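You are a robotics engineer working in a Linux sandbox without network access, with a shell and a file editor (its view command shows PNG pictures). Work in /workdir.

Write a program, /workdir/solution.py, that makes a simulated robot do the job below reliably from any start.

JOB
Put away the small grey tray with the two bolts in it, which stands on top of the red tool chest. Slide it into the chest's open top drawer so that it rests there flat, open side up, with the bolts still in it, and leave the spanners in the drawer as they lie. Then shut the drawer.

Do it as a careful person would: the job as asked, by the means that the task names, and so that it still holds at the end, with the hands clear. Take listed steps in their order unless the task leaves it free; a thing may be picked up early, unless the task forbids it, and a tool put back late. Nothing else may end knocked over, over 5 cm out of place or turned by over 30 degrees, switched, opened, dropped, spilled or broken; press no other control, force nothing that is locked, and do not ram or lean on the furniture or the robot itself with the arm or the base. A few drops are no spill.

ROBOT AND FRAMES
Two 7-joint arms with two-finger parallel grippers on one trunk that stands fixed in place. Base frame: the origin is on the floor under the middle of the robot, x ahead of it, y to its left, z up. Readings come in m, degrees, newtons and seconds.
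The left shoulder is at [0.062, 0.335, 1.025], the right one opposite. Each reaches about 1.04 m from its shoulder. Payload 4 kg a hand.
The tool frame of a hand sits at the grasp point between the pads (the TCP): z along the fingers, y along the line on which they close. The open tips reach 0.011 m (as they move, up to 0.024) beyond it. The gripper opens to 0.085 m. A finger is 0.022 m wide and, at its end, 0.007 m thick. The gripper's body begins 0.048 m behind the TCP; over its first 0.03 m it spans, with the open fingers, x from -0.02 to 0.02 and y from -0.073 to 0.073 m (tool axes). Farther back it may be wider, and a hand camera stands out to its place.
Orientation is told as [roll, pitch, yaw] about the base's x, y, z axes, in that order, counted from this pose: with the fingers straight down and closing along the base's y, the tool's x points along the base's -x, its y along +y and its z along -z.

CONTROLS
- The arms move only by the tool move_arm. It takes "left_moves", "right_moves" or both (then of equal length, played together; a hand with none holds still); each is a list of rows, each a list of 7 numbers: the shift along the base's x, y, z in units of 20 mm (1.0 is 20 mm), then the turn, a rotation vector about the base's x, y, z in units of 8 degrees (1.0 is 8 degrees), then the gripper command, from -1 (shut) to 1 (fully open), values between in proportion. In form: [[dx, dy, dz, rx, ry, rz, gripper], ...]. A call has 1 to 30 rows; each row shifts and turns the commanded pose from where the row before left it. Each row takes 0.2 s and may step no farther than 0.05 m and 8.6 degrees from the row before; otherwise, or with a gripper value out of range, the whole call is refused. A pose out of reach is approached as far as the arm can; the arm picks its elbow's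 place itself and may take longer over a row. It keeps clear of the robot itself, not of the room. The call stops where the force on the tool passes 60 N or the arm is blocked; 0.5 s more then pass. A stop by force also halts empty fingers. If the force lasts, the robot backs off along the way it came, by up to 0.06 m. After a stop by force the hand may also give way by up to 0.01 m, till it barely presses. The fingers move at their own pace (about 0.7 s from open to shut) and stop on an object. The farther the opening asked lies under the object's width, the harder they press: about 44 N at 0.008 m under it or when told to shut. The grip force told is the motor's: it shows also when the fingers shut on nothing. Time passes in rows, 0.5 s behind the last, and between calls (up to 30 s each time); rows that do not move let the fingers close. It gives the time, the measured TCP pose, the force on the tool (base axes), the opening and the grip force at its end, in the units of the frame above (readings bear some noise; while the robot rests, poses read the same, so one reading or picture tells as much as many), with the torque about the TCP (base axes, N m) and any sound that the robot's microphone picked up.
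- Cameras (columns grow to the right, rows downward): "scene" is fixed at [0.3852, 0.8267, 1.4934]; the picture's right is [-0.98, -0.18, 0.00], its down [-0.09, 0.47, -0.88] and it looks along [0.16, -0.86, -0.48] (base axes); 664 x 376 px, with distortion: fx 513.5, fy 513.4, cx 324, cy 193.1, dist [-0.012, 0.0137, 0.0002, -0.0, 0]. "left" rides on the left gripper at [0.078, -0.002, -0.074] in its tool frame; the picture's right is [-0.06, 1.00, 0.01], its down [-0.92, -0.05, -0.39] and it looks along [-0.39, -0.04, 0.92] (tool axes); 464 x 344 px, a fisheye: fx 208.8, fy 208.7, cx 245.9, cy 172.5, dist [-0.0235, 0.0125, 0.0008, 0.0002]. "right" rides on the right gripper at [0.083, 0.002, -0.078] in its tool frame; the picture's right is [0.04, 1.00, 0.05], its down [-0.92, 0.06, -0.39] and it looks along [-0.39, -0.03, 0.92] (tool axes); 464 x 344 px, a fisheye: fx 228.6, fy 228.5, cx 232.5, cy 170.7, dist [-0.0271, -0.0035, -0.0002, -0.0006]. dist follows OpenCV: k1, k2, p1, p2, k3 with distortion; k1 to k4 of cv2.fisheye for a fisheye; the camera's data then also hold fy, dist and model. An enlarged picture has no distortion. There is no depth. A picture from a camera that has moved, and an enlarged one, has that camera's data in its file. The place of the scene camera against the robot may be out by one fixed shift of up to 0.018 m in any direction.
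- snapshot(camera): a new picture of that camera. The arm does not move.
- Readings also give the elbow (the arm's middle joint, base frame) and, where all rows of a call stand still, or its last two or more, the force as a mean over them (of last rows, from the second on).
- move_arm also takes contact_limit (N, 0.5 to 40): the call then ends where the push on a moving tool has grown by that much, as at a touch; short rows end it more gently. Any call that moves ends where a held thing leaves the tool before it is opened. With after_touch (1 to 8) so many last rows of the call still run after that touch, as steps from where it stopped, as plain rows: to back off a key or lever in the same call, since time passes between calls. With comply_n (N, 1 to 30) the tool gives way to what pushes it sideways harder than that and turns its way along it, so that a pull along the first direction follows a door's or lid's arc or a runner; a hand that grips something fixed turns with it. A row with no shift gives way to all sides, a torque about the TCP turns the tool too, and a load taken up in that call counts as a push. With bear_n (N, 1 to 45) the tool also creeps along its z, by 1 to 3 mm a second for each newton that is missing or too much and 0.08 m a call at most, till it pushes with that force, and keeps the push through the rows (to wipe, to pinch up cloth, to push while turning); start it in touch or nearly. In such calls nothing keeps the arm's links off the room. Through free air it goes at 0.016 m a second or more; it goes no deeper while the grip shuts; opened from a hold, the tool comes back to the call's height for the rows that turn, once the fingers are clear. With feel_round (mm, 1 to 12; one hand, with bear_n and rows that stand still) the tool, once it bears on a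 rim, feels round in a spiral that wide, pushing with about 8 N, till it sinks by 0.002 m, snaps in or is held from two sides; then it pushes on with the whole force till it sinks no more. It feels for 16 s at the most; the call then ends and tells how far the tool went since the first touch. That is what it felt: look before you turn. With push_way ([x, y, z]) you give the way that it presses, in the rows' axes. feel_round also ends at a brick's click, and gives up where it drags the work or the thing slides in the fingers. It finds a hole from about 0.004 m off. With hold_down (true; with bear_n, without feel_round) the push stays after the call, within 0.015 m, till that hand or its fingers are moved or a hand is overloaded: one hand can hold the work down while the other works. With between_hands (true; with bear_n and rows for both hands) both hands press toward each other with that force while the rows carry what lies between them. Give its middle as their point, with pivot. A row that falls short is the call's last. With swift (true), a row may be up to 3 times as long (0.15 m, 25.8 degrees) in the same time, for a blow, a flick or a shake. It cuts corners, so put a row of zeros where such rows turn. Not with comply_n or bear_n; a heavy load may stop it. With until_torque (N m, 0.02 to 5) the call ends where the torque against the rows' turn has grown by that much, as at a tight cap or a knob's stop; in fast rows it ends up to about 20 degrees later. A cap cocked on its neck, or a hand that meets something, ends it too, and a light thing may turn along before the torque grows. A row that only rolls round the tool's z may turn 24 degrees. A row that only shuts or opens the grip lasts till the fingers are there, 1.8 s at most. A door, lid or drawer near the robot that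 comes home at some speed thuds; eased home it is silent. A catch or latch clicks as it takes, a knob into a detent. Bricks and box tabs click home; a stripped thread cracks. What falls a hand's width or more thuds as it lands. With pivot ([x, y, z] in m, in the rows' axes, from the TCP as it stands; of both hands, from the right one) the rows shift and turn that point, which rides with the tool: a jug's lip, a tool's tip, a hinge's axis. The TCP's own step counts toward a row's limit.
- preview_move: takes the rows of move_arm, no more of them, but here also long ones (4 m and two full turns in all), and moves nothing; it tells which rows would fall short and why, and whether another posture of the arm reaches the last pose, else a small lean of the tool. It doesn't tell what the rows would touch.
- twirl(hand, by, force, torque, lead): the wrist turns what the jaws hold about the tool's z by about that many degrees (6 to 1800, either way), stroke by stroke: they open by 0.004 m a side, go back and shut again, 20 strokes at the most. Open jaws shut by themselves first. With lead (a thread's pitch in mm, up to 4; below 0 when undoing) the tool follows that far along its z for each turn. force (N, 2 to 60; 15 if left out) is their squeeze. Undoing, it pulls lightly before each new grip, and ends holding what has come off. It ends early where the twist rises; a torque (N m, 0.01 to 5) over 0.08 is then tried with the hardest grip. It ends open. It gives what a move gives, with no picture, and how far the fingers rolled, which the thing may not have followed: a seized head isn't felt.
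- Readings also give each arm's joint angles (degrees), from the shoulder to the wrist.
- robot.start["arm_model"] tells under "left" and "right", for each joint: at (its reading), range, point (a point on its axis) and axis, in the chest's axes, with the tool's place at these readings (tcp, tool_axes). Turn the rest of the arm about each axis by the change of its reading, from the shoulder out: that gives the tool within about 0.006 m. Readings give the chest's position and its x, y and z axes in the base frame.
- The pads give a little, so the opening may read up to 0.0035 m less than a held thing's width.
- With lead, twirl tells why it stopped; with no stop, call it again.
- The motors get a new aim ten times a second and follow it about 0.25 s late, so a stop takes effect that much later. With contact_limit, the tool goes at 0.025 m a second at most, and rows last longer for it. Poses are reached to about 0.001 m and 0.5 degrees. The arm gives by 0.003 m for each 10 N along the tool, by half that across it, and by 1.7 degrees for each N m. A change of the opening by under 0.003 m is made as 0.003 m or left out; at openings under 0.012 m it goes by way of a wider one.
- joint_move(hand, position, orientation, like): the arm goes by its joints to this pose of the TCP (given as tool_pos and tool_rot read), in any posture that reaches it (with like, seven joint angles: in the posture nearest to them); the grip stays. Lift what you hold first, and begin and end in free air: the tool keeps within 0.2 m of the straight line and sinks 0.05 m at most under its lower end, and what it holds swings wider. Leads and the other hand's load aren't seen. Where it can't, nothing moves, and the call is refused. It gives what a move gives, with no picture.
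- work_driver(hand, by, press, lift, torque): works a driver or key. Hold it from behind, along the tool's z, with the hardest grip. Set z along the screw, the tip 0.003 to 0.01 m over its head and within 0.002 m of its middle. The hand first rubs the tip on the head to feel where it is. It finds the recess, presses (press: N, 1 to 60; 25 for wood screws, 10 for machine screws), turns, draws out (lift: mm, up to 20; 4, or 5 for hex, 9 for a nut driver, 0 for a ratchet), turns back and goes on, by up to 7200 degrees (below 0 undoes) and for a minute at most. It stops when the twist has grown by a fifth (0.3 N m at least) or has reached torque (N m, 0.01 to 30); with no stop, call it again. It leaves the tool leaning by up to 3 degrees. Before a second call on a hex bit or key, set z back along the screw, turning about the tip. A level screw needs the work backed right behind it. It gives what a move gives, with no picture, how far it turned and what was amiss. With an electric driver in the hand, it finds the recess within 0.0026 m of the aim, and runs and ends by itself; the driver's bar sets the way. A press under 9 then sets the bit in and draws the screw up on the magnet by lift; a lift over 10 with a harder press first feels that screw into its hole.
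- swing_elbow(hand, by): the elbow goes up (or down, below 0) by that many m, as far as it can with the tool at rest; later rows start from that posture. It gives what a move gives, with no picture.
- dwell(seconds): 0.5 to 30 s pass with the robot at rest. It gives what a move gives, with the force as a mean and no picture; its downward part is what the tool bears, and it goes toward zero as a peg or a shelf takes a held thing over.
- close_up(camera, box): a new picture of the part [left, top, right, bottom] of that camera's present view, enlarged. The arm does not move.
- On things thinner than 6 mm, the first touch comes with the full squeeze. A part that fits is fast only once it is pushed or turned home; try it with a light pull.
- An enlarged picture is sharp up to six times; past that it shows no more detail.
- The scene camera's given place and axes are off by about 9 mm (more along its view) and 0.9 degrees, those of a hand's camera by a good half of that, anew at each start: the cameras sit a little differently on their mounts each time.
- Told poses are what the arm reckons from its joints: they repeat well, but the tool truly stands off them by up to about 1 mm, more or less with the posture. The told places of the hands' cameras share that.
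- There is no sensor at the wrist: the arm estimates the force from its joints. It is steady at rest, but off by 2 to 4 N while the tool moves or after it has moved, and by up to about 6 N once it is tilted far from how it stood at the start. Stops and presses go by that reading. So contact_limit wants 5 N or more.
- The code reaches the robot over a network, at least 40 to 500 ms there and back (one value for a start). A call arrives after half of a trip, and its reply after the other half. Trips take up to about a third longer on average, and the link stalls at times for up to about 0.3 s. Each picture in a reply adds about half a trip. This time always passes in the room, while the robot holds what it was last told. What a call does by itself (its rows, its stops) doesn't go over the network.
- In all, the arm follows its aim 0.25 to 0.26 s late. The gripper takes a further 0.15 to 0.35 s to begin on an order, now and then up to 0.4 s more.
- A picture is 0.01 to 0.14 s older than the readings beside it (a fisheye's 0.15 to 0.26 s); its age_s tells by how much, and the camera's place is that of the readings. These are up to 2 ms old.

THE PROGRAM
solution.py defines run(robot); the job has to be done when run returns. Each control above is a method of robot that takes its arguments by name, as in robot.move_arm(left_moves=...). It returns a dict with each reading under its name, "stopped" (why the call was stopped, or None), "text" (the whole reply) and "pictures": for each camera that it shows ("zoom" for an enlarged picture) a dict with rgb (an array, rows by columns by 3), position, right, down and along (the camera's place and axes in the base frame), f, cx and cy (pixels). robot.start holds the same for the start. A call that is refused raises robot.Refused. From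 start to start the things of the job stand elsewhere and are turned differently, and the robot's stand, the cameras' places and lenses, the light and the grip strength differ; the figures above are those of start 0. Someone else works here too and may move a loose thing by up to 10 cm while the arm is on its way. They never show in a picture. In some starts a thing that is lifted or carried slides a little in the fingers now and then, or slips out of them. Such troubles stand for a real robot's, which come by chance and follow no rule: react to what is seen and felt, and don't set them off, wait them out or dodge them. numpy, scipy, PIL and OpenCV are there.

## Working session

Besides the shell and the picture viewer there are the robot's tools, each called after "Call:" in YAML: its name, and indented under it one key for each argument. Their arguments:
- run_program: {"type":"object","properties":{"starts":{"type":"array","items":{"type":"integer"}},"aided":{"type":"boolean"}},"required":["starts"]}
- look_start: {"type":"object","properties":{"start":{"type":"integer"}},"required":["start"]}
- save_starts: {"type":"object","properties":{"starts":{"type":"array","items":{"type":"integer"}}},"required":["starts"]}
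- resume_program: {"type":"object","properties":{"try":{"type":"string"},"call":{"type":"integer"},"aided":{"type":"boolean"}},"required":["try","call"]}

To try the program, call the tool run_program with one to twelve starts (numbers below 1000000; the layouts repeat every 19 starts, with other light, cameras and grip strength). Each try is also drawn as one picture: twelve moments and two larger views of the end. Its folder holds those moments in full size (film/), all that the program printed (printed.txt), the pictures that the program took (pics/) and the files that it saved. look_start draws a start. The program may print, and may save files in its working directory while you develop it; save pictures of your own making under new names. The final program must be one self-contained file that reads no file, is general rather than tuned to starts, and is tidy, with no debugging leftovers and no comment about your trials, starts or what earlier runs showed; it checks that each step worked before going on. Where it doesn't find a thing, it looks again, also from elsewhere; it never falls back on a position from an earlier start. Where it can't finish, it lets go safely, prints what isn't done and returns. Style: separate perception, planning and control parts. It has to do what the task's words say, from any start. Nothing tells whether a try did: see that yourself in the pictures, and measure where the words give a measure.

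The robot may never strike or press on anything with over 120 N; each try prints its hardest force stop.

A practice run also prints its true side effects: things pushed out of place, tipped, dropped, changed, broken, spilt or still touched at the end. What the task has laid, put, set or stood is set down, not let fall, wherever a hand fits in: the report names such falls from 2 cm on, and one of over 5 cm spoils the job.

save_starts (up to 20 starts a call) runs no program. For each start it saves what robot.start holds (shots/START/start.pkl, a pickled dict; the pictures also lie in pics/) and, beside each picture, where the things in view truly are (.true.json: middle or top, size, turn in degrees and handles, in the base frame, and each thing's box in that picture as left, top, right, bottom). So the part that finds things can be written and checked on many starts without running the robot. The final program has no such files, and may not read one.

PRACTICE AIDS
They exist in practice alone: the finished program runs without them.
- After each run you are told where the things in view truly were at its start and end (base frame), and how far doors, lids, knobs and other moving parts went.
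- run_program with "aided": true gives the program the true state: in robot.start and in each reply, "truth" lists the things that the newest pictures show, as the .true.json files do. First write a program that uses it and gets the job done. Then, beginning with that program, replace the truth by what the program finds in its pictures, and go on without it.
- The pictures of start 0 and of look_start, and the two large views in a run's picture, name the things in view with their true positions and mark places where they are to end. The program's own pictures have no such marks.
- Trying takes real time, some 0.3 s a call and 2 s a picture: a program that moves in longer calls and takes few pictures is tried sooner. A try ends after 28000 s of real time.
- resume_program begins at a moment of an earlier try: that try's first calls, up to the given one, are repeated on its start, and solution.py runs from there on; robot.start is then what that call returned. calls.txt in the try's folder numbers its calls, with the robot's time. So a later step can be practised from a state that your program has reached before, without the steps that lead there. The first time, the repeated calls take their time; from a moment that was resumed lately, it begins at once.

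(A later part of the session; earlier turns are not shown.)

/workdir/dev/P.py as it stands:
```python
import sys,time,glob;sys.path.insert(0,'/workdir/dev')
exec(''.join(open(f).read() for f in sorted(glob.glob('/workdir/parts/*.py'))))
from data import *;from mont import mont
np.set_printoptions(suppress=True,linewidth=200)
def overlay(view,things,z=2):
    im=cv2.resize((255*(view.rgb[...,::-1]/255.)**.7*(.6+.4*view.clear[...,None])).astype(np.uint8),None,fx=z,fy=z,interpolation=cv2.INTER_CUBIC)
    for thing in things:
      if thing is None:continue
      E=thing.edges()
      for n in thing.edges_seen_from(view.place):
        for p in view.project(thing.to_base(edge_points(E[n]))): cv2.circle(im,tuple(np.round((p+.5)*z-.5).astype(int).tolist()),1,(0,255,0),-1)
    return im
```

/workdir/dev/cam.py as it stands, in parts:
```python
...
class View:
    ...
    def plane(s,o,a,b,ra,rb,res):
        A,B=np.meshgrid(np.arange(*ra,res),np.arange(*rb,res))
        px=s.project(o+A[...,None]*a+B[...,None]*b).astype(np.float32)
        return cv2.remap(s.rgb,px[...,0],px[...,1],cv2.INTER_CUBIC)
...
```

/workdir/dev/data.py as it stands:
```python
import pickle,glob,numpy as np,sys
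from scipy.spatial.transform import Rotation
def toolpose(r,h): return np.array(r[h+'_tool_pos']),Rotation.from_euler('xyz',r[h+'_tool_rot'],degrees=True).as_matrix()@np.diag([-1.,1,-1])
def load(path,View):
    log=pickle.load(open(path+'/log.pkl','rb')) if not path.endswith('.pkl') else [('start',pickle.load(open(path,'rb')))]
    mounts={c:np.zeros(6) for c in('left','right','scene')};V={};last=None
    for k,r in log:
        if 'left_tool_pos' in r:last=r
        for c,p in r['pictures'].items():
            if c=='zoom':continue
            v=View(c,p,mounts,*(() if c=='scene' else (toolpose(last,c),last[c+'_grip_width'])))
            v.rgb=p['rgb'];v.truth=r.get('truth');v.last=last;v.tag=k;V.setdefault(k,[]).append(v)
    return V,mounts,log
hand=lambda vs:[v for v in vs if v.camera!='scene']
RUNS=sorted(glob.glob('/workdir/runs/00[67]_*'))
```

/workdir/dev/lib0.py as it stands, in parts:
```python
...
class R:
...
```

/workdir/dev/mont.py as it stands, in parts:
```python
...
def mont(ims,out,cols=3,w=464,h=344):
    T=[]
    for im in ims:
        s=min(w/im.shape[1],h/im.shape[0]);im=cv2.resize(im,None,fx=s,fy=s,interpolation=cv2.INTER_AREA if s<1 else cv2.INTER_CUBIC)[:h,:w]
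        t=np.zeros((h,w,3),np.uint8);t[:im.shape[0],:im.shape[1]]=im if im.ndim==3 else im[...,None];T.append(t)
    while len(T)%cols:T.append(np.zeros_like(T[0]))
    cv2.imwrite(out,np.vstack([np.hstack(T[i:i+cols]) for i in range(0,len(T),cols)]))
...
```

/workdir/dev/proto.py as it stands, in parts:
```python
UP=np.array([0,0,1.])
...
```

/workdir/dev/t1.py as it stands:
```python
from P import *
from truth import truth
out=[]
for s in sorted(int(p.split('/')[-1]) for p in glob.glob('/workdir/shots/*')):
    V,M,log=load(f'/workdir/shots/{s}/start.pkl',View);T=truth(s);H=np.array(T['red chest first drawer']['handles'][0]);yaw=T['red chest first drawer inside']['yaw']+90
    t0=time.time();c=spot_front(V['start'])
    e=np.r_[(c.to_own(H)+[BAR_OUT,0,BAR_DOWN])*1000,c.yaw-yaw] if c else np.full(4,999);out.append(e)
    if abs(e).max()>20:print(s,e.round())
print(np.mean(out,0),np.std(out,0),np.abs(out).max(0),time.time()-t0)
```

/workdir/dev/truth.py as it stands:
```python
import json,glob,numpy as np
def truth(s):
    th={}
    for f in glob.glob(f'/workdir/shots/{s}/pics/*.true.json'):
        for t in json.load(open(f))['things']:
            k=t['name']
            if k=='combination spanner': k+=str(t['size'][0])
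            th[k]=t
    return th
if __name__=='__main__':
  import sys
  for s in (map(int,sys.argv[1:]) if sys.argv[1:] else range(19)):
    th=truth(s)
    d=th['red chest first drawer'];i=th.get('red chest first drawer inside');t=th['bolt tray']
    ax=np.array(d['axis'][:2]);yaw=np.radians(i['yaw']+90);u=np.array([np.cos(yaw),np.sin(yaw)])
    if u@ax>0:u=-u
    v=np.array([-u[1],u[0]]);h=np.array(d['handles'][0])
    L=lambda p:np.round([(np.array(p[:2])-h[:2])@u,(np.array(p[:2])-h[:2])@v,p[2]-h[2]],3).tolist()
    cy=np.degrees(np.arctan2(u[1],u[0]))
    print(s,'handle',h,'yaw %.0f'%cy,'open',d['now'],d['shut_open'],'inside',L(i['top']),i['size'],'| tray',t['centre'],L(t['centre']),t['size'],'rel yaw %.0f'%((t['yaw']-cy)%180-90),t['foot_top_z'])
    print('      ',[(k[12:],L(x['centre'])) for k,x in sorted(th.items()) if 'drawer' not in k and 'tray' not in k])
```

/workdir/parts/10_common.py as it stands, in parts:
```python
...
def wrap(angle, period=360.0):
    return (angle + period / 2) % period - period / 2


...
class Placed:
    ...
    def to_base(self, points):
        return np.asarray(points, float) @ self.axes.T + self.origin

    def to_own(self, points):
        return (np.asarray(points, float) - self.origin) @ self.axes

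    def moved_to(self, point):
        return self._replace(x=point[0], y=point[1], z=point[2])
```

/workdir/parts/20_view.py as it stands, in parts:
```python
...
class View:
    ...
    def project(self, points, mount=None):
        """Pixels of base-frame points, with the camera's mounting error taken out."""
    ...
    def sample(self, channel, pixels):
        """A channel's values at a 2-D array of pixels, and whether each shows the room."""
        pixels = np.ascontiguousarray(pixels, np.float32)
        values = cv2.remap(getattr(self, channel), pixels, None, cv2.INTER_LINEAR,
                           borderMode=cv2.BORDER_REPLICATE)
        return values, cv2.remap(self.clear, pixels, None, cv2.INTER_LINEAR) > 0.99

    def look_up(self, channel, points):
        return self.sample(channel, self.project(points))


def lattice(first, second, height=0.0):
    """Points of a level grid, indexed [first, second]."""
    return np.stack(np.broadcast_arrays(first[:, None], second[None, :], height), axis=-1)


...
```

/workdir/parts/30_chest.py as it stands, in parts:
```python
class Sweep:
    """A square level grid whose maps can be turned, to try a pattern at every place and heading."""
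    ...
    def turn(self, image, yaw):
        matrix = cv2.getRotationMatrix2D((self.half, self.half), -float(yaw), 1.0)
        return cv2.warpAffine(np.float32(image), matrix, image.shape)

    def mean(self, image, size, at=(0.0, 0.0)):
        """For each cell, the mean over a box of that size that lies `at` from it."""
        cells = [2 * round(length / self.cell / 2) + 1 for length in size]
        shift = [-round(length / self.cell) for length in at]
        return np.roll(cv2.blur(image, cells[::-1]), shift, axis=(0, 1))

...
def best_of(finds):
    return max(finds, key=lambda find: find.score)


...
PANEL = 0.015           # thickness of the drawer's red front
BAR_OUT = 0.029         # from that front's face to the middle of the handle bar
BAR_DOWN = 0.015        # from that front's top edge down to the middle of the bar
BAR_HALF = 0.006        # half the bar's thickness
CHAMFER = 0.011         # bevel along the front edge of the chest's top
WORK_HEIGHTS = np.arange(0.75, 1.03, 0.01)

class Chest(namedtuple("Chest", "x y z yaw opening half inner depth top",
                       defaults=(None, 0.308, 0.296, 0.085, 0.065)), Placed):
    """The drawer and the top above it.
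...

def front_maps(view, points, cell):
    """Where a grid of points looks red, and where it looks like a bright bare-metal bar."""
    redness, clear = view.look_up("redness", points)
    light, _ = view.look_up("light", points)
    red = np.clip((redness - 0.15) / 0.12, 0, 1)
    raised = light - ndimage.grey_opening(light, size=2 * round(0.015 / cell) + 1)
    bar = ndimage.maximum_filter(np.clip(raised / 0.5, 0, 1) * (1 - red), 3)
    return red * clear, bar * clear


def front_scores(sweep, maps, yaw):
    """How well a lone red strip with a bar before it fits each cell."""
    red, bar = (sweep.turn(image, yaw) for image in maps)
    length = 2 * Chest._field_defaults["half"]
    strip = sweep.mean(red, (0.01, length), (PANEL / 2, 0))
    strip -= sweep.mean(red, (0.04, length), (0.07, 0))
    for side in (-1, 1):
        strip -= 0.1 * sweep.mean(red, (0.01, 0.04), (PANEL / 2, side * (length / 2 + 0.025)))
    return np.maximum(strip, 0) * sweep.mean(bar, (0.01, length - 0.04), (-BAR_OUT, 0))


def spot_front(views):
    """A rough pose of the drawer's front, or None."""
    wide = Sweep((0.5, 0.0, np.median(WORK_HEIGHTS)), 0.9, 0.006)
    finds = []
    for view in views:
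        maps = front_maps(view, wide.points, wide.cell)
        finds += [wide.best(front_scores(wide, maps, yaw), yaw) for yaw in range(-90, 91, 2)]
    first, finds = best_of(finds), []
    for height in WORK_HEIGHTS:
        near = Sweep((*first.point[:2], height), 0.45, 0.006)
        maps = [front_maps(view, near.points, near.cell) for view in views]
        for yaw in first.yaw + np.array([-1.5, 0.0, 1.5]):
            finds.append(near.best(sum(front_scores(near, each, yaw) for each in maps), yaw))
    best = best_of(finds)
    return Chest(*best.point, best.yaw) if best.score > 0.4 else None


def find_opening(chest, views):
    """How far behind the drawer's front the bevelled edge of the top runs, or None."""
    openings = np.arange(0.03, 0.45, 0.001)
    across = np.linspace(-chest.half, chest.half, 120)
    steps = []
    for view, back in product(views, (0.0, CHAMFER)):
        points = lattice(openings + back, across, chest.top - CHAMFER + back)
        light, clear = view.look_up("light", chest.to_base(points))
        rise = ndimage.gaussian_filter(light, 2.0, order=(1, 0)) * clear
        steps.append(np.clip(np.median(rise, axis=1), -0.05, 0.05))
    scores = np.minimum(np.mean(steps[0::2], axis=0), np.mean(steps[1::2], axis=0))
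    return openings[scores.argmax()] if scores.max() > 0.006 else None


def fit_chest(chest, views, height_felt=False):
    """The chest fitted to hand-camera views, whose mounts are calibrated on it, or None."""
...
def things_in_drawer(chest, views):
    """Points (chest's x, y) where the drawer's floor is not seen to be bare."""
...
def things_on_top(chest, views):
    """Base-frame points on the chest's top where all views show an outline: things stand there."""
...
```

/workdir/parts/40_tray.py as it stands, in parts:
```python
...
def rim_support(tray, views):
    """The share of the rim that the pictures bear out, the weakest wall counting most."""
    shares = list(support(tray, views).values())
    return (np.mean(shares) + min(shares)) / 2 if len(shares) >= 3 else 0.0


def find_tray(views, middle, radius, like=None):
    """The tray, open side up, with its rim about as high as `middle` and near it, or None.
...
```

```bash
cd /workdir; cat > dev/t2.py <<'E'
from P import *
import P;P.BOLT_MIN=0
ims=[];res={}
def terr(t,T): 
    if t is None:return None
    return np.r_[(t.origin-np.r_[T['centre'][:2],T['foot_top_z'][1]])*1000,wrap(t.yaw-T['yaw'],180),t.tilt].round(1).tolist()
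for r in RUNS:
    V,M,log=load(r,View);T={t['name']:t for t in log[0][1]['truth']};d=T['red chest first drawer'];H=np.array(d['handles'][0]);t0=time.time()
    vs=hand(V['start']+V['A']);c=spot_front(hand(V['A']));c=fit_chest(c,vs)
    c=fit_chest(c._replace(z=T['bolt tray']['foot_top_z'][0]-.065),vs,True)
    ab=hand(V['A']+V['B']);o=find_opening(c,ab);c=fit_chest(c._replace(opening=o),vs+V['B'],True);t1=time.time()
    t=find_tray(ab,c.to_base([c.opening+.12,0,c.top+TRAY_HEIGHT]),.34);t2=time.time()
    print(r[-7:],((c.to_own(H)+[BAR_OUT,0,BAR_DOWN])*1000).round(1),'op %.1f %.1f top %.1f'%((o-d['now'])*1e3,(c.opening-d['now'])*1e3,c.top*1e3),terr(t,T['bolt tray']),(np.array(t[4:6])-T['bolt tray']['size'][:2]).round(4),'%.2f'%rim_support(t,ab),'%.1fs %.1fs'%(t1-t0,t2-t1))
    res[r]=(tuple(c),tuple(t),dict(M))
    A=things_in_drawer(c,ab);B=c.to_own(things_on_top(c,ab));v=V['B'][1]
    us=np.arange(0,.68,.002);vv=np.arange(-.34,.34,.002);G=lattice(us,vv,-c.depth).copy();G[us>c.opening+.0,:,2]=c.top
    L,_=v.look_up('light',c.to_base(G));im=cv2.cvtColor(np.clip((L-2.6)/2.8*255,0,255).astype(np.uint8),8)
    for Q,ch in((A,2),(B,1)): im[np.clip((Q[:,0]/.002).round().astype(int),0,len(us)-1),((Q[:,1]+.34)/.002).round().astype(int),ch]=255
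    ims.append(im[::-1,::-1])
mont(ims[:12],'/workdir/dev/a.png',4,340,340);pickle.dump(res,open('/workdir/dev/t2.pkl','wb'))
E
python3 dev/t2.py
```

```text
Traceback (most recent call last):
  File "/workdir/dev/t2.py", line 10, in <module>
    c=fit_chest(c._replace(z=T['bolt tray']['foot_top_z'][0]-.065),vs,True)
                ^^^^^^^^^^
AttributeError: 'NoneType' object has no attribute '_replace'
```

View /workdir/dev/a.png

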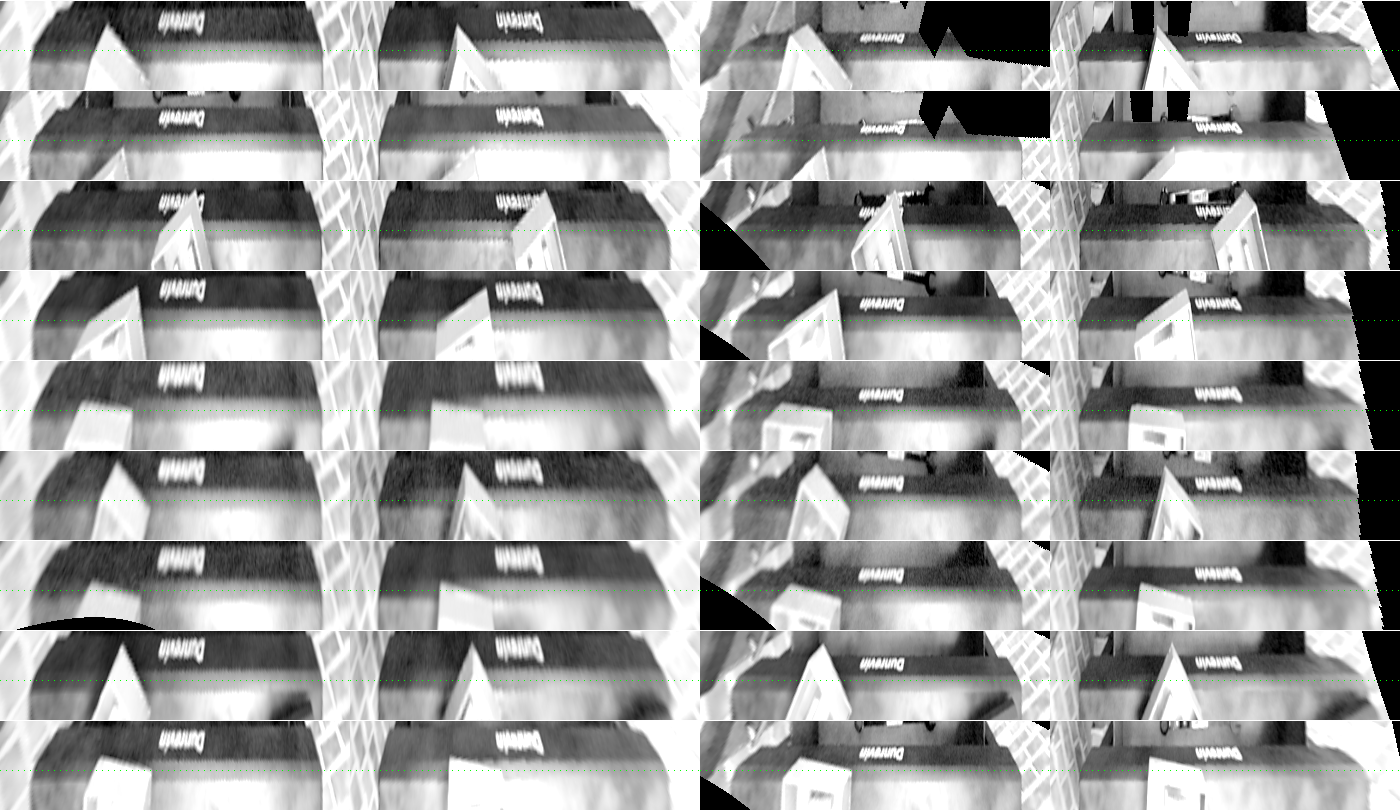

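```bash
cd /workdir; python3 - <<'E'
s=open('parts/30_chest.py').read()
a=s.index("def front_maps");b=s.index("def find_opening")
s=s[:a]+'''def front_maps(view, points, cell):
    """Where a grid of points looks like the front's lit red edge, and where like the bright bar."""
    window = 2 * round(0.015 / cell) + 1
    redness, clear = view.look_up("redness", points)
    glow = np.maximum(view.look_up("red", points)[0], 0)
    red = np.clip((redness - 0.15) / 0.1, 0, 1) * clear
    red *= glow / (ndimage.maximum_filter(glow, window) + 0.01)
    light, clear = view.look_up("light", points + UP * (BAR_HALF - BAR_DOWN))
    bar = np.clip((light - ndimage.grey_opening(light, window)) / 0.5, 0, 1) * clear
    return red, ndimage.maximum_filter(bar * (1 - red), 3)


def front_scores(sweep, maps, yaw):
    """How well a lone red strip of the front's length, with a bar before it, fits each cell."""
    red, bar = (sweep.turn(image, yaw) for image in maps)
    half = Chest._field_defaults["half"]
    strip = sweep.mean(red, (0, 2 * half), (PANEL / 2, 0))
    strip -= sweep.mean(red, (0.04, 2 * half), (0.07, 0))
    ends = sum(sweep.mean(red, (PANEL, 0.03), (PANEL / 2, side * (half - 0.015)))
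               - sweep.mean(red, (PANEL, 0.03), (PANEL / 2, side * (half + 0.015)))
               for side in (-1, 1))
    return np.maximum(strip, 0) * (1 + ends) * sweep.mean(bar, (0, 1.8 * half), (-BAR_OUT, 0))


def spot_front(views):
    """A rough pose of the drawer's front, or None."""
    wide = Sweep((0.5, 0.0, np.median(WORK_HEIGHTS)), 0.9, 0.006)
    finds = []
    for view in views:
        maps = front_maps(view, wide.points, wide.cell)
        finds += [wide.best(front_scores(wide, maps, yaw), yaw) for yaw in np.arange(-90, 91, 1.5)]
    first, finds = best_of(finds), []
    for height in WORK_HEIGHTS:
        near = Sweep((*first.point[:2], height), 0.45, 0.005)
        maps = [front_maps(view, near.points, near.cell) for view in views]
        for yaw in first.yaw + np.array([-1.0, 0.0, 1.0]):
            finds.append(near.best(sum(front_scores(near, each, yaw) for each in maps), yaw))
    best = best_of(finds)
    return Chest(*best.point, best.yaw) if best.score > 0.5 else None


'''+s[b:]
open('parts/30_chest.py','w').write(s)
E
python3 dev/t1.py | tail -12; python3 dev/t2.py
```

```text
39 [-100.  -91.  101.   -0.]
41 [10. -7. 30. -0.]
43 [ 11. -21.  -3.   0.]
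44 [-1.  1. 32. -0.]
45 [-2. -6. 47. -0.]
46 [ -1. -12.  27.   0.]
48 [ -6. -34.  39.  -0.]
49 [-10. -10.  30.   2.]
52 [-18. -36.  43.   0.]
58 [-6.  8. 21.  0.]
77 [-109. -106.  121.   -2.]
[-2.45127065 -4.53899222 23.15254237 -0.08474576] [20.50697206 22.2756163  32.6454054   0.61858602] [109.3378542  105.66244278 151.           1.5       ] 1.5252275466918945Traceback (most recent call last):
  File "/workdir/dev/t2.py", line 10, in <module>
    c=fit_chest(c._replace(z=T['bolt tray']['foot_top_z'][0]-.065),vs,True)
                ^^^^^^^^^^
AttributeError: 'NoneType' object has no attribute '_replace'
```

View /workdir/dev/a.png

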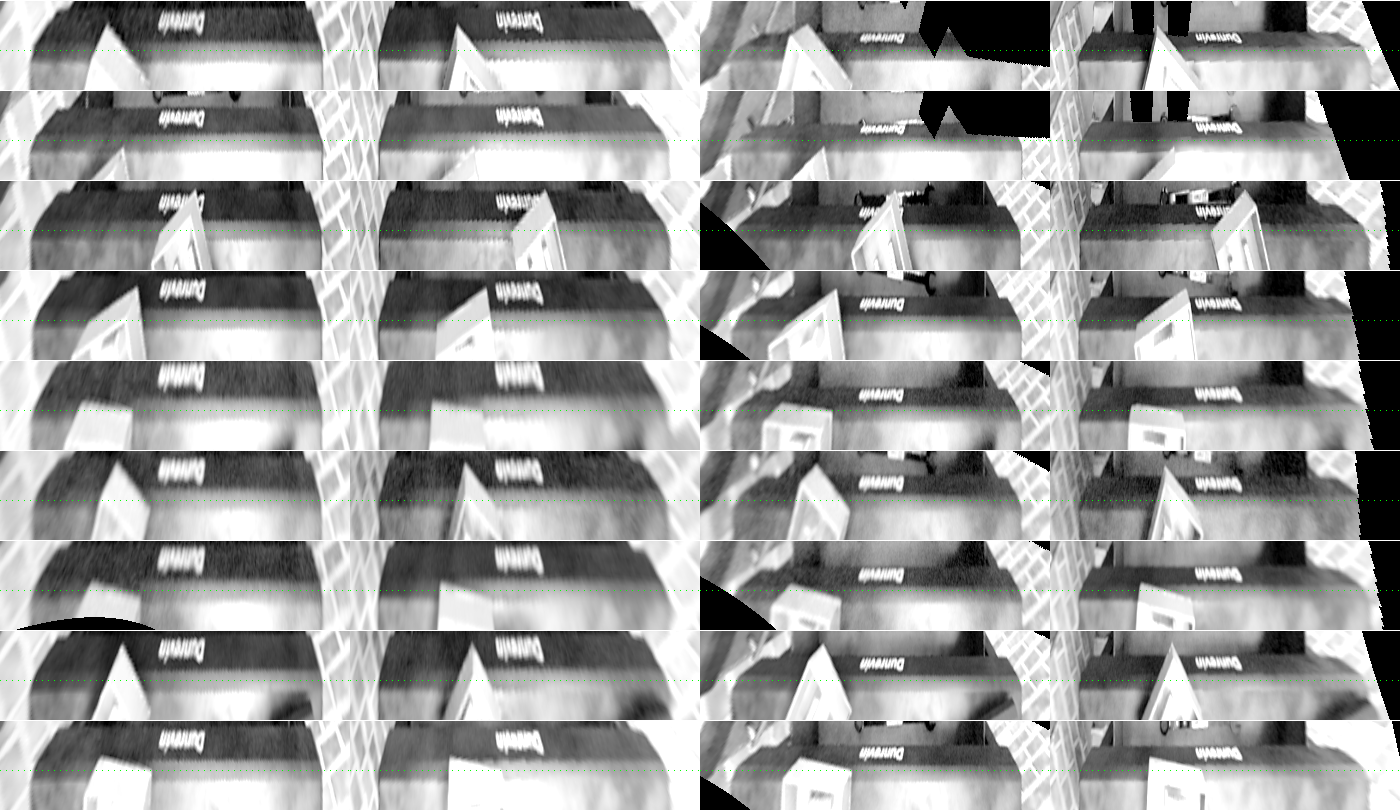

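```bash
cd /workdir; cat > dev/t3.py <<'E'
from P import *
ims=[]
for r in RUNS[:3]:
    V,M,log=load(r,View);T={t['name']:t for t in log[0][1]['truth']};d=T['red chest first drawer'];H=np.array(d['handles'][0]);yaw=T['red chest first drawer inside']['yaw']+90
    c=spot_front(hand(V['A']));print(c.to_own(H)+[BAR_OUT,0,BAR_DOWN],c.yaw-yaw)
    for v in hand(V['start']+V['A']):
        sw=Sweep(H+UP*.015,.45,.005);m=front_maps(v,sw.points,sw.cell)
        print('  ',v.tag,v.camera,[round(max(sw.best(front_scores(sw,front_maps(v,sw.points+UP*dz,sw.cell),y),y).score for y in yaw+np.array([-1,0,1])),2) for dz in np.arange(-.06,.041,.01)])
        ims.append((np.dstack([sw.turn(m[1],yaw)]*2+[sw.turn(m[0],yaw)])*255).astype(np.uint8)[60:120])
mont(ims,'/workdir/dev/b.png',4,350,120)
E
python3 dev/t3.py
```

```text
[-0.00360261  0.1433873   0.125     ] 1.5
   start right [1.13, 1.18, 1.18, 1.06, 1.16, 1.21, 1.06, 0.84, 0.72, 0.65, 0.59]
   start left [1.15, 1.14, 1.08, 1.18, 1.19, 1.2, 1.14, 1.03, 0.9, 0.81, 0.78]
   A left [1.08, 1.0, 0.91, 0.83, 0.77, 0.86, 0.85, 0.72, 0.66, 0.62, 0.57]
   A right [0.34, 0.33, 0.36, 0.38, 0.36, 0.36, 0.3, 0.28, 0.26, 0.25, 0.23]
[-0.01379517  0.13844922  0.143     ] 0.0
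   start right [1.42, 1.66, 1.71, 1.43, 1.14, 1.06, 1.02, 0.96, 0.9, 0.83, 0.75]
   start left [1.38, 1.36, 1.34, 1.43, 1.43, 1.54, 1.45, 1.26, 1.11, 0.94, 0.91]
   A left [1.07, 1.07, 1.05, 1.03, 1.12, 1.14, 1.02, 0.87, 0.78, 0.77, 0.75]
   A right [0.9, 0.88, 0.84, 0.9, 0.96, 0.95, 0.88, 0.76, 0.67, 0.61, 0.58]
[-0.02633452  0.00715799  0.151     ] 0.0
   start right [0.64, 0.62, 0.61, 0.6, 0.58, 0.58, 0.53, 0.52, 0.49, 0.46, 0.44]
   start left [0.98, 0.9, 0.83, 0.79, 0.78, 0.73, 0.67, 0.66, 0.61, 0.56, 0.5]
   A left [1.55, 1.78, 1.89, 1.75, 1.41, 1.35, 1.25, 1.22, 1.19, 1.04, 1.03]
   A right [1.41, 1.47, 1.59, 1.65, 1.7, 1.44, 1.25, 1.16, 1.01, 0.98, 0.89]
```

View /workdir/dev/b.png

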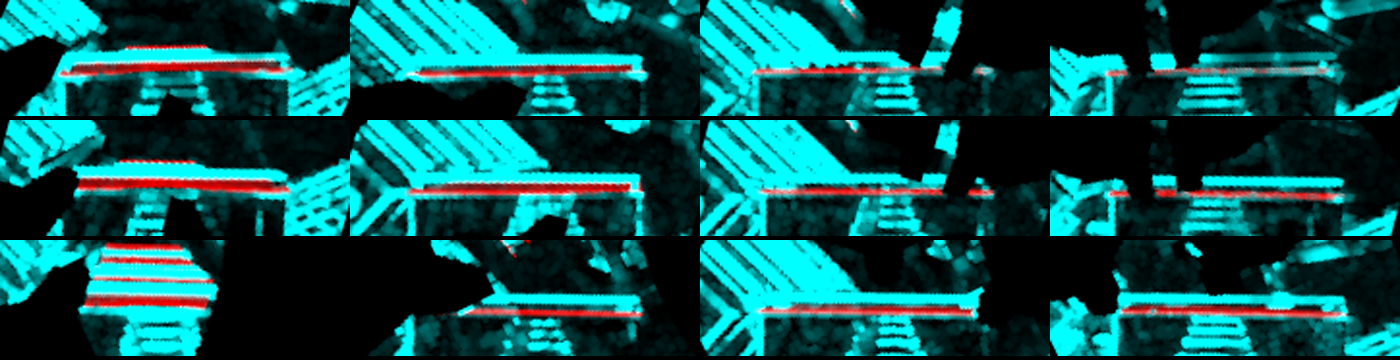

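```bash
cd /workdir; python3 - <<'E'
s=open('parts/30_chest.py').read()
a=s.index("def front_maps");b=s.index("def find_opening")
s=s[:a]+'''def front_maps(view, sweep):
    """Where a grid looks like the front's lit red edge, and where like the bright handle bar."""
    window = 2 * round(0.015 / sweep.cell) + 1
    redness, clear = view.look_up("redness", sweep.points)
    glow = np.maximum(view.look_up("red", sweep.points)[0], 0)
    red = np.clip((redness - 0.1) / 0.1, 0, 1) * clear
    red *= glow / (ndimage.maximum_filter(glow, window) + 0.01)
    light, _ = view.look_up("light", sweep.points)
    bar = np.clip((light - ndimage.grey_opening(light, window)) / 0.4, 0, 1) * clear
    return red, ndimage.maximum_filter(bar * (1 - red), 3)


def front_scores(sweep, maps, yaw):
    """How well a long, lone red strip with a bar before it fits each cell."""
    red, bar = (sweep.turn(image, yaw) for image in maps)
    strip = sweep.mean(red, (0, 0.5), (PANEL / 2, 0)) - sweep.mean(red, (0.04, 0.5), (0.07, 0))
    return np.maximum(strip, 0) * (0.2 + sweep.mean(bar, (0, 0.5), (-BAR_OUT, 0)))


Sighting = namedtuple("Sighting", "ends score chest")


def spot_front(view):
    """A rough pose of the drawer's front from one view, and how many of its ends are in it.

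    The strip is sought on an arbitrary level plane. Where both ends show, its length on that plane
    tells its true height.
    """
    sweep = Sweep((0.5, 0.0, SEARCH_PLANE), 0.9, 0.006)
    maps = front_maps(view, sweep)
    find = best_of(sweep.best(front_scores(sweep, maps, yaw), yaw) for yaw in range(-90, 91))
    chest = Chest(*find.point, find.yaw)
    along = np.arange(-0.7, 0.7, 0.003)
    red, clear = view.look_up("red", chest.to_base(lattice(np.arange(-0.003, 0.02, 0.003), along)))
    beside, _ = view.look_up("red", chest.to_base(lattice(np.arange(0.05, 0.07, 0.003), along)))
    profile, clear = red.max(0) - np.maximum(beside.mean(0), 0), clear.all(0)
    level = 0.35 * np.percentile(profile * clear, 85)
    gain = np.cumsum(np.where(clear, np.clip(profile - level, -level, level), -0.01 * level))
    last = np.argmax(gain - np.minimum.accumulate(gain))
    first = np.argmin(gain[:last + 1])
    ends = sum(bool(clear[max(0, end - 3):end + 4].all()) for end in (first, last))
    length = along[last] - along[first]
    middle = chest.to_base([0, (along[first] + along[last]) / 2, 0])
    if ends == 2 and length > chest.half:
        middle = view.place + (middle - view.place) * 2 * chest.half / length
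    return Sighting(ends, find.score * (length > chest.half), chest.moved_to(middle))


def rough_fronts(views):
    """Rough poses of the drawer's front, the most trustworthy first."""
    sightings = [sighting for sighting in map(spot_front, views) if sighting.score > 0.25]
    sightings.sort(key=lambda sighting: (sighting.ends, sighting.score), reverse=True)
    return [sighting.chest for sighting in sightings]


'''+s[b:]
s=s.replace("WORK_HEIGHTS = np.arange(0.75, 1.03, 0.01)","SEARCH_PLANE = 0.9      # about bench height")
open('parts/30_chest.py','w').write(s)
E
cat > dev/t1.py <<'E'
from P import *
from truth import truth
out=[];out2=[]
for s in sorted(int(p.split('/')[-1]) for p in glob.glob('/workdir/shots/*')):
    V,M,log=load(f'/workdir/shots/{s}/start.pkl',View);T=truth(s);H=np.array(T['red chest first drawer']['handles'][0]);yaw=T['red chest first drawer inside']['yaw']+90
    err=lambda c:np.r_[(c.to_own(H)+[BAR_OUT,0,BAR_DOWN])*1000,c.yaw-yaw] if c else np.full(4,999)
    t0=time.time();c=rough_fronts(V['start'])[0];t1=time.time()
    e=err(c);out.append(e);e2=err(fit_chest(c,hand(V['start'])));out2.append(e2)
    if abs(e).max()>22 or abs(e2).max()>12:print(s,e.round(),e2.round(),[(x.ends,round(x.score,2),err(x.chest).round().tolist()) for x in map(spot_front,V['start'])])
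print(np.median(out,0),np.std(out,0),np.abs(out).max(0),t1-t0);print(np.median(np.abs(out2),0))
E
sed -i "s/c=spot_front(hand(V\['A'\]))/c=rough_fronts(vs)[0]/" dev/t2.py; python3 dev/t1.py | tail -14; python3 dev/t2.py
```

```text
2 [-22.  -1.  -9.   1.] [999 999 999 999] [(2, np.float64(1.13), [-22.0, -1.0, -9.0, 1.0]), (1, np.float64(0.99), [0.0, 9.0, -15.0, -3.0]), (2, np.float64(1.11), [17.0, 4.0, -11.0, 0.0])]
7 [ -14. -112.  -70.    0.] [999 999 999 999] [(2, np.float64(1.11), [-14.0, -112.0, -70.0, 0.0]), (1, np.float64(0.88), [16.0, -41.0, -3.0, -1.0]), (2, np.float64(0.89), [4.0, -6.0, -6.0, 0.0])]
20 [ 24. -23.   1.  -1.] [999 999 999 999] [(1, np.float64(0.88), [24.0, -23.0, 1.0, -1.0]), (0, np.float64(0.53), [24.0, 76.0, 1.0, -1.0]), (1, np.float64(0.8), [-6.0, -79.0, 1.0, -1.0])]
23 [ -0. -28.   5.   0.] [ -4. -26.   4.   0.] [(2, np.float64(1.05), [-0.0, -28.0, 5.0, 0.0]), (1, np.float64(0.83), [6.0, -15.0, -5.0, 0.0]), (1, np.float64(0.5), [6.0, -145.0, -5.0, -1.0])]
24 [  2. -25.  -3.   0.] [-2. -1.  2. -0.] [(1, np.float64(1.08), [8.0, -24.0, -3.0, 0.0]), (1, np.float64(1.01), [6.0, -13.0, -3.0, -2.0]), (1, np.float64(1.08), [2.0, -25.0, -3.0, 0.0])]
30 [-4. 20. -0.  1.] [ 0. 12. -5.  0.] [(1, np.float64(1.06), [1.0, -27.0, -0.0, 0.0]), (1, np.float64(0.99), [11.0, -24.0, -0.0, -3.0]), (1, np.float64(1.08), [-4.0, -37.0, -0.0, 1.0])]
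39 [-18. -25.   1.  -1.] [-2.  1.  3. -0.] [(1, np.float64(0.98), [-18.0, -25.0, 1.0, -1.0]), (1, np.float64(0.93), [8.0, -68.0, 1.0, -2.0]), (0, np.float64(0.71), [-4.0, -101.0, 1.0, -2.0])]
42 [  6. -19.  -5.   0.] [ -1. -17.  -3.  -0.] [(1, np.float64(1.09), [6.0, -19.0, -5.0, 0.0]), (1, np.float64(0.86), [17.0, -39.0, -5.0, -4.0]), (1, np.float64(0.94), [0.0, -78.0, -5.0, 0.0])]
49 [-7. -9. 29.  2.] [-3. -7.  9.  0.] [(2, np.float64(1.12), [-7.0, -9.0, 29.0, 2.0]), (2, np.float64(0.85), [-3.0, -27.0, 28.0, -3.0]), (1, np.float64(0.73), [1.0, -133.0, -0.0, 0.0])]
51 [ -4. -27.  19.  -4.] [-3. -4.  2. -1.] [(1, np.float64(1.09), [3.0, 9.0, 3.0, -1.0]), (1, np.float64(0.92), [5.0, -7.0, 3.0, -4.0]), (2, np.float64(0.72), [-1.0, -14.0, 30.0, -3.0])]
52 [  3. -17.  31.  -3.] [  3. -19.   8.  -1.] [(1, np.float64(0.95), [-23.0, 9.0, -7.0, 0.0]), (1, np.float64(0.88), [13.0, 6.0, -7.0, 0.0]), (2, np.float64(0.73), [23.0, -8.0, 12.0, -1.0])]
77 [-24. -11.   1.  -1.] [999 999 999 999] [(1, np.float64(1.05), [-24.0, -11.0, 1.0, -1.0]), (0, np.float64(0.87), [14.0, -76.0, 1.0, -2.0]), (0, np.float64(0.7), [0.0, -103.0, 1.0, -1.0])]
[ 1.02921405  0.80210972 -1.87254902  0.        ] [ 8.34321369 18.88964092 12.28515144  0.98916857] [ 24.24403227 111.54457272  70.45         4.        ] 0.6603560447692871
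[2.4521507  3.39102559 3.9988901  0.29267908]
_start0 [ 0.5 -0.6  0. ] op 1.0 -0.1 top 65.1 [1.1, -0.6, -2.8, 0.1, 0.0] [-0.0023 -0.003 ] 0.97 2.2s 1.0s
start14 [1.1 0.1 0.1] op 1.2 0.6 top 64.7 [0.9, -2.3, -2.6, -0.5, 0.0] [-0.0022 -0.0024] 1.00 2.2s 1.0s
start20 [ 1.3 27.4  0.1] op -0.3 2.0 top 64.5 [-2.6, -4.1, 3.0, -0.7, 0.0] [-0.0045 -0.0047] 0.99 2.2s 1.0s
start21 [1.  0.7 0. ] op -1.0 1.7 top 64.3 [0.2, -1.6, -1.4, -0.5, 0.0] [-0.0023 -0.0026] 1.00 2.4s 1.0s
start22 [ 0.7  0.1 -0.1] op -0.8 1.8 top 64.6 [-0.9, 0.8, 0.9, 0.0, 0.0] [-0.003  -0.0032] 0.95 2.4s 1.0s
start23 [-0.3  0.3  0. ] op -3.0 1.0 top 64.4 [2.0, -0.3, -2.7, -0.4, 0.0] [-0.0015 -0.0015] 0.99 2.4s 1.1s
start24 [-0.6 31.8  1. ] op -0.7 1.7 top 64.8 [1.0, -1.8, -0.0, -0.0, 0.0] [-0.0025 -0.0026] 0.93 2.5s 1.0s
start25 [-0.4  0.3 -0. ] op 0.2 2.0 top 65.2 [4.3, 0.5, -3.1, 0.5, 0.0] [-0.0013 -0.0008] 0.93 2.4s 1.0s
start26 [ 0.3 17.6  1.1] op -0.8 2.6 top 64.7 [-3.6, 1.2, 1.8, 0.4, 0.0] [-0.0041 -0.0038] 0.95 2.8s 1.0s
start27 [2.7 7.7 0. ] op 1.7 3.2 top 64.2 [-5.4, 0.5, 5.5, -0.9, 0.0] [-0.0053 -0.0049] 0.93 2.8s 1.0s
start28 [-0.9  0.9  0. ] op 0.0 0.6 top 64.2 [3.2, 1.0, -2.6, 0.5, 0.0] [-0.0015 -0.0023] 1.00 2.2s 1.0s
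start29 [0.8 0.5 1. ] op -3.1 1.7 top 64.3 [-0.4, -0.1, -3.3, -0.4, 0.0] [-0.0031 -0.0028] 0.97 2.4s 0.9sTraceback (most recent call last):
  File "/workdir/dev/t2.py", line 13, in <module>
    print(r[-7:],((c.to_own(H)+[BAR_OUT,0,BAR_DOWN])*1000).round(1),'op %.1f %.1f top %.1f'%((o-d['now'])*1e3,(c.opening-d['now'])*1e3,c.top*1e3),terr(t,T['bolt tray']),(np.array(t[4:6])-T['bolt tray']['size'][:2]).round(4),'%.2f'%rim_support(t,ab),'%.1fs %.1fs'%(t1-t0,t2-t1))
                                                                                                                                                                                   ~^^^^^
TypeError: 'NoneType' object is not subscriptable
```

```bash
cd /workdir; cat > dev/t3.py <<'E'
from P import *
from truth import truth
ims=[]
for s in [7,23,24,42,51,52]:
    V,M,log=load(f'/workdir/shots/{s}/start.pkl',View);T=truth(s);H=np.array(T['red chest first drawer']['handles'][0]);yaw=T['red chest first drawer inside']['yaw']+90
    for v in V['start']:
        sweep = Sweep((0.5, 0.0, SEARCH_PLANE), 0.9, 0.006);maps = front_maps(v, sweep)
        find = best_of(sweep.best(front_scores(sweep, maps, yaw), yaw) for yaw in range(-90, 91));c=Chest(*find.point,find.yaw)
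        px=v.project(c.to_base(lattice(np.arange(-.06,.09,.002),np.arange(-.46,.46,.002)))).astype(np.float32)
        im=cv2.remap(v.rgb[...,::-1].copy(),px,None,1);cl=v.sample('red',px)[1];im[~cl,0]=200;im[30,::5]=(0,255,0);im[0]=255;ims.append(im)
mont(ims,'/workdir/dev/b.png',3,460,75)
for s in range(0,40,4):
    V,M,log=load(f'/workdir/shots/{s}/start.pkl',View)
    for v in hand(V['start']):
        r,c=np.indices(v.clear.shape);R=np.hypot(c-v.centre[0],r-v.centre[1]).astype(int);p=np.bincount(R.ravel(),v.rgb.mean(2).ravel())/np.maximum(1,np.bincount(R.ravel()))
        e=np.nonzero(p>15)[0].max();print((int(e),round(float(np.degrees(e/v.focal[0]))),int(p[e-6]),int(p[-8])),end='')
E
python3 dev/t3.py
```

```text
(245, 61, 97, 0)(232, 64, 96, 1)(238, 60, 89, 0)(232, 63, 97, 1)(240, 65, 113, 0)(232, 64, 120, 0)(247, 64, 85, 0)(232, 62, 100, 0)(232, 64, 74, 0)(232, 62, 93, 0)(231, 66, 67, 0)(245, 65, 77, 0)(233, 64, 101, 0)(247, 65, 88, 0)(244, 63, 91, 0)(234, 65, 79, 1)(241, 63, 71, 0)(232, 61, 98, 0)(231, 62, 56, 0)(232, 61, 93, 0)
```

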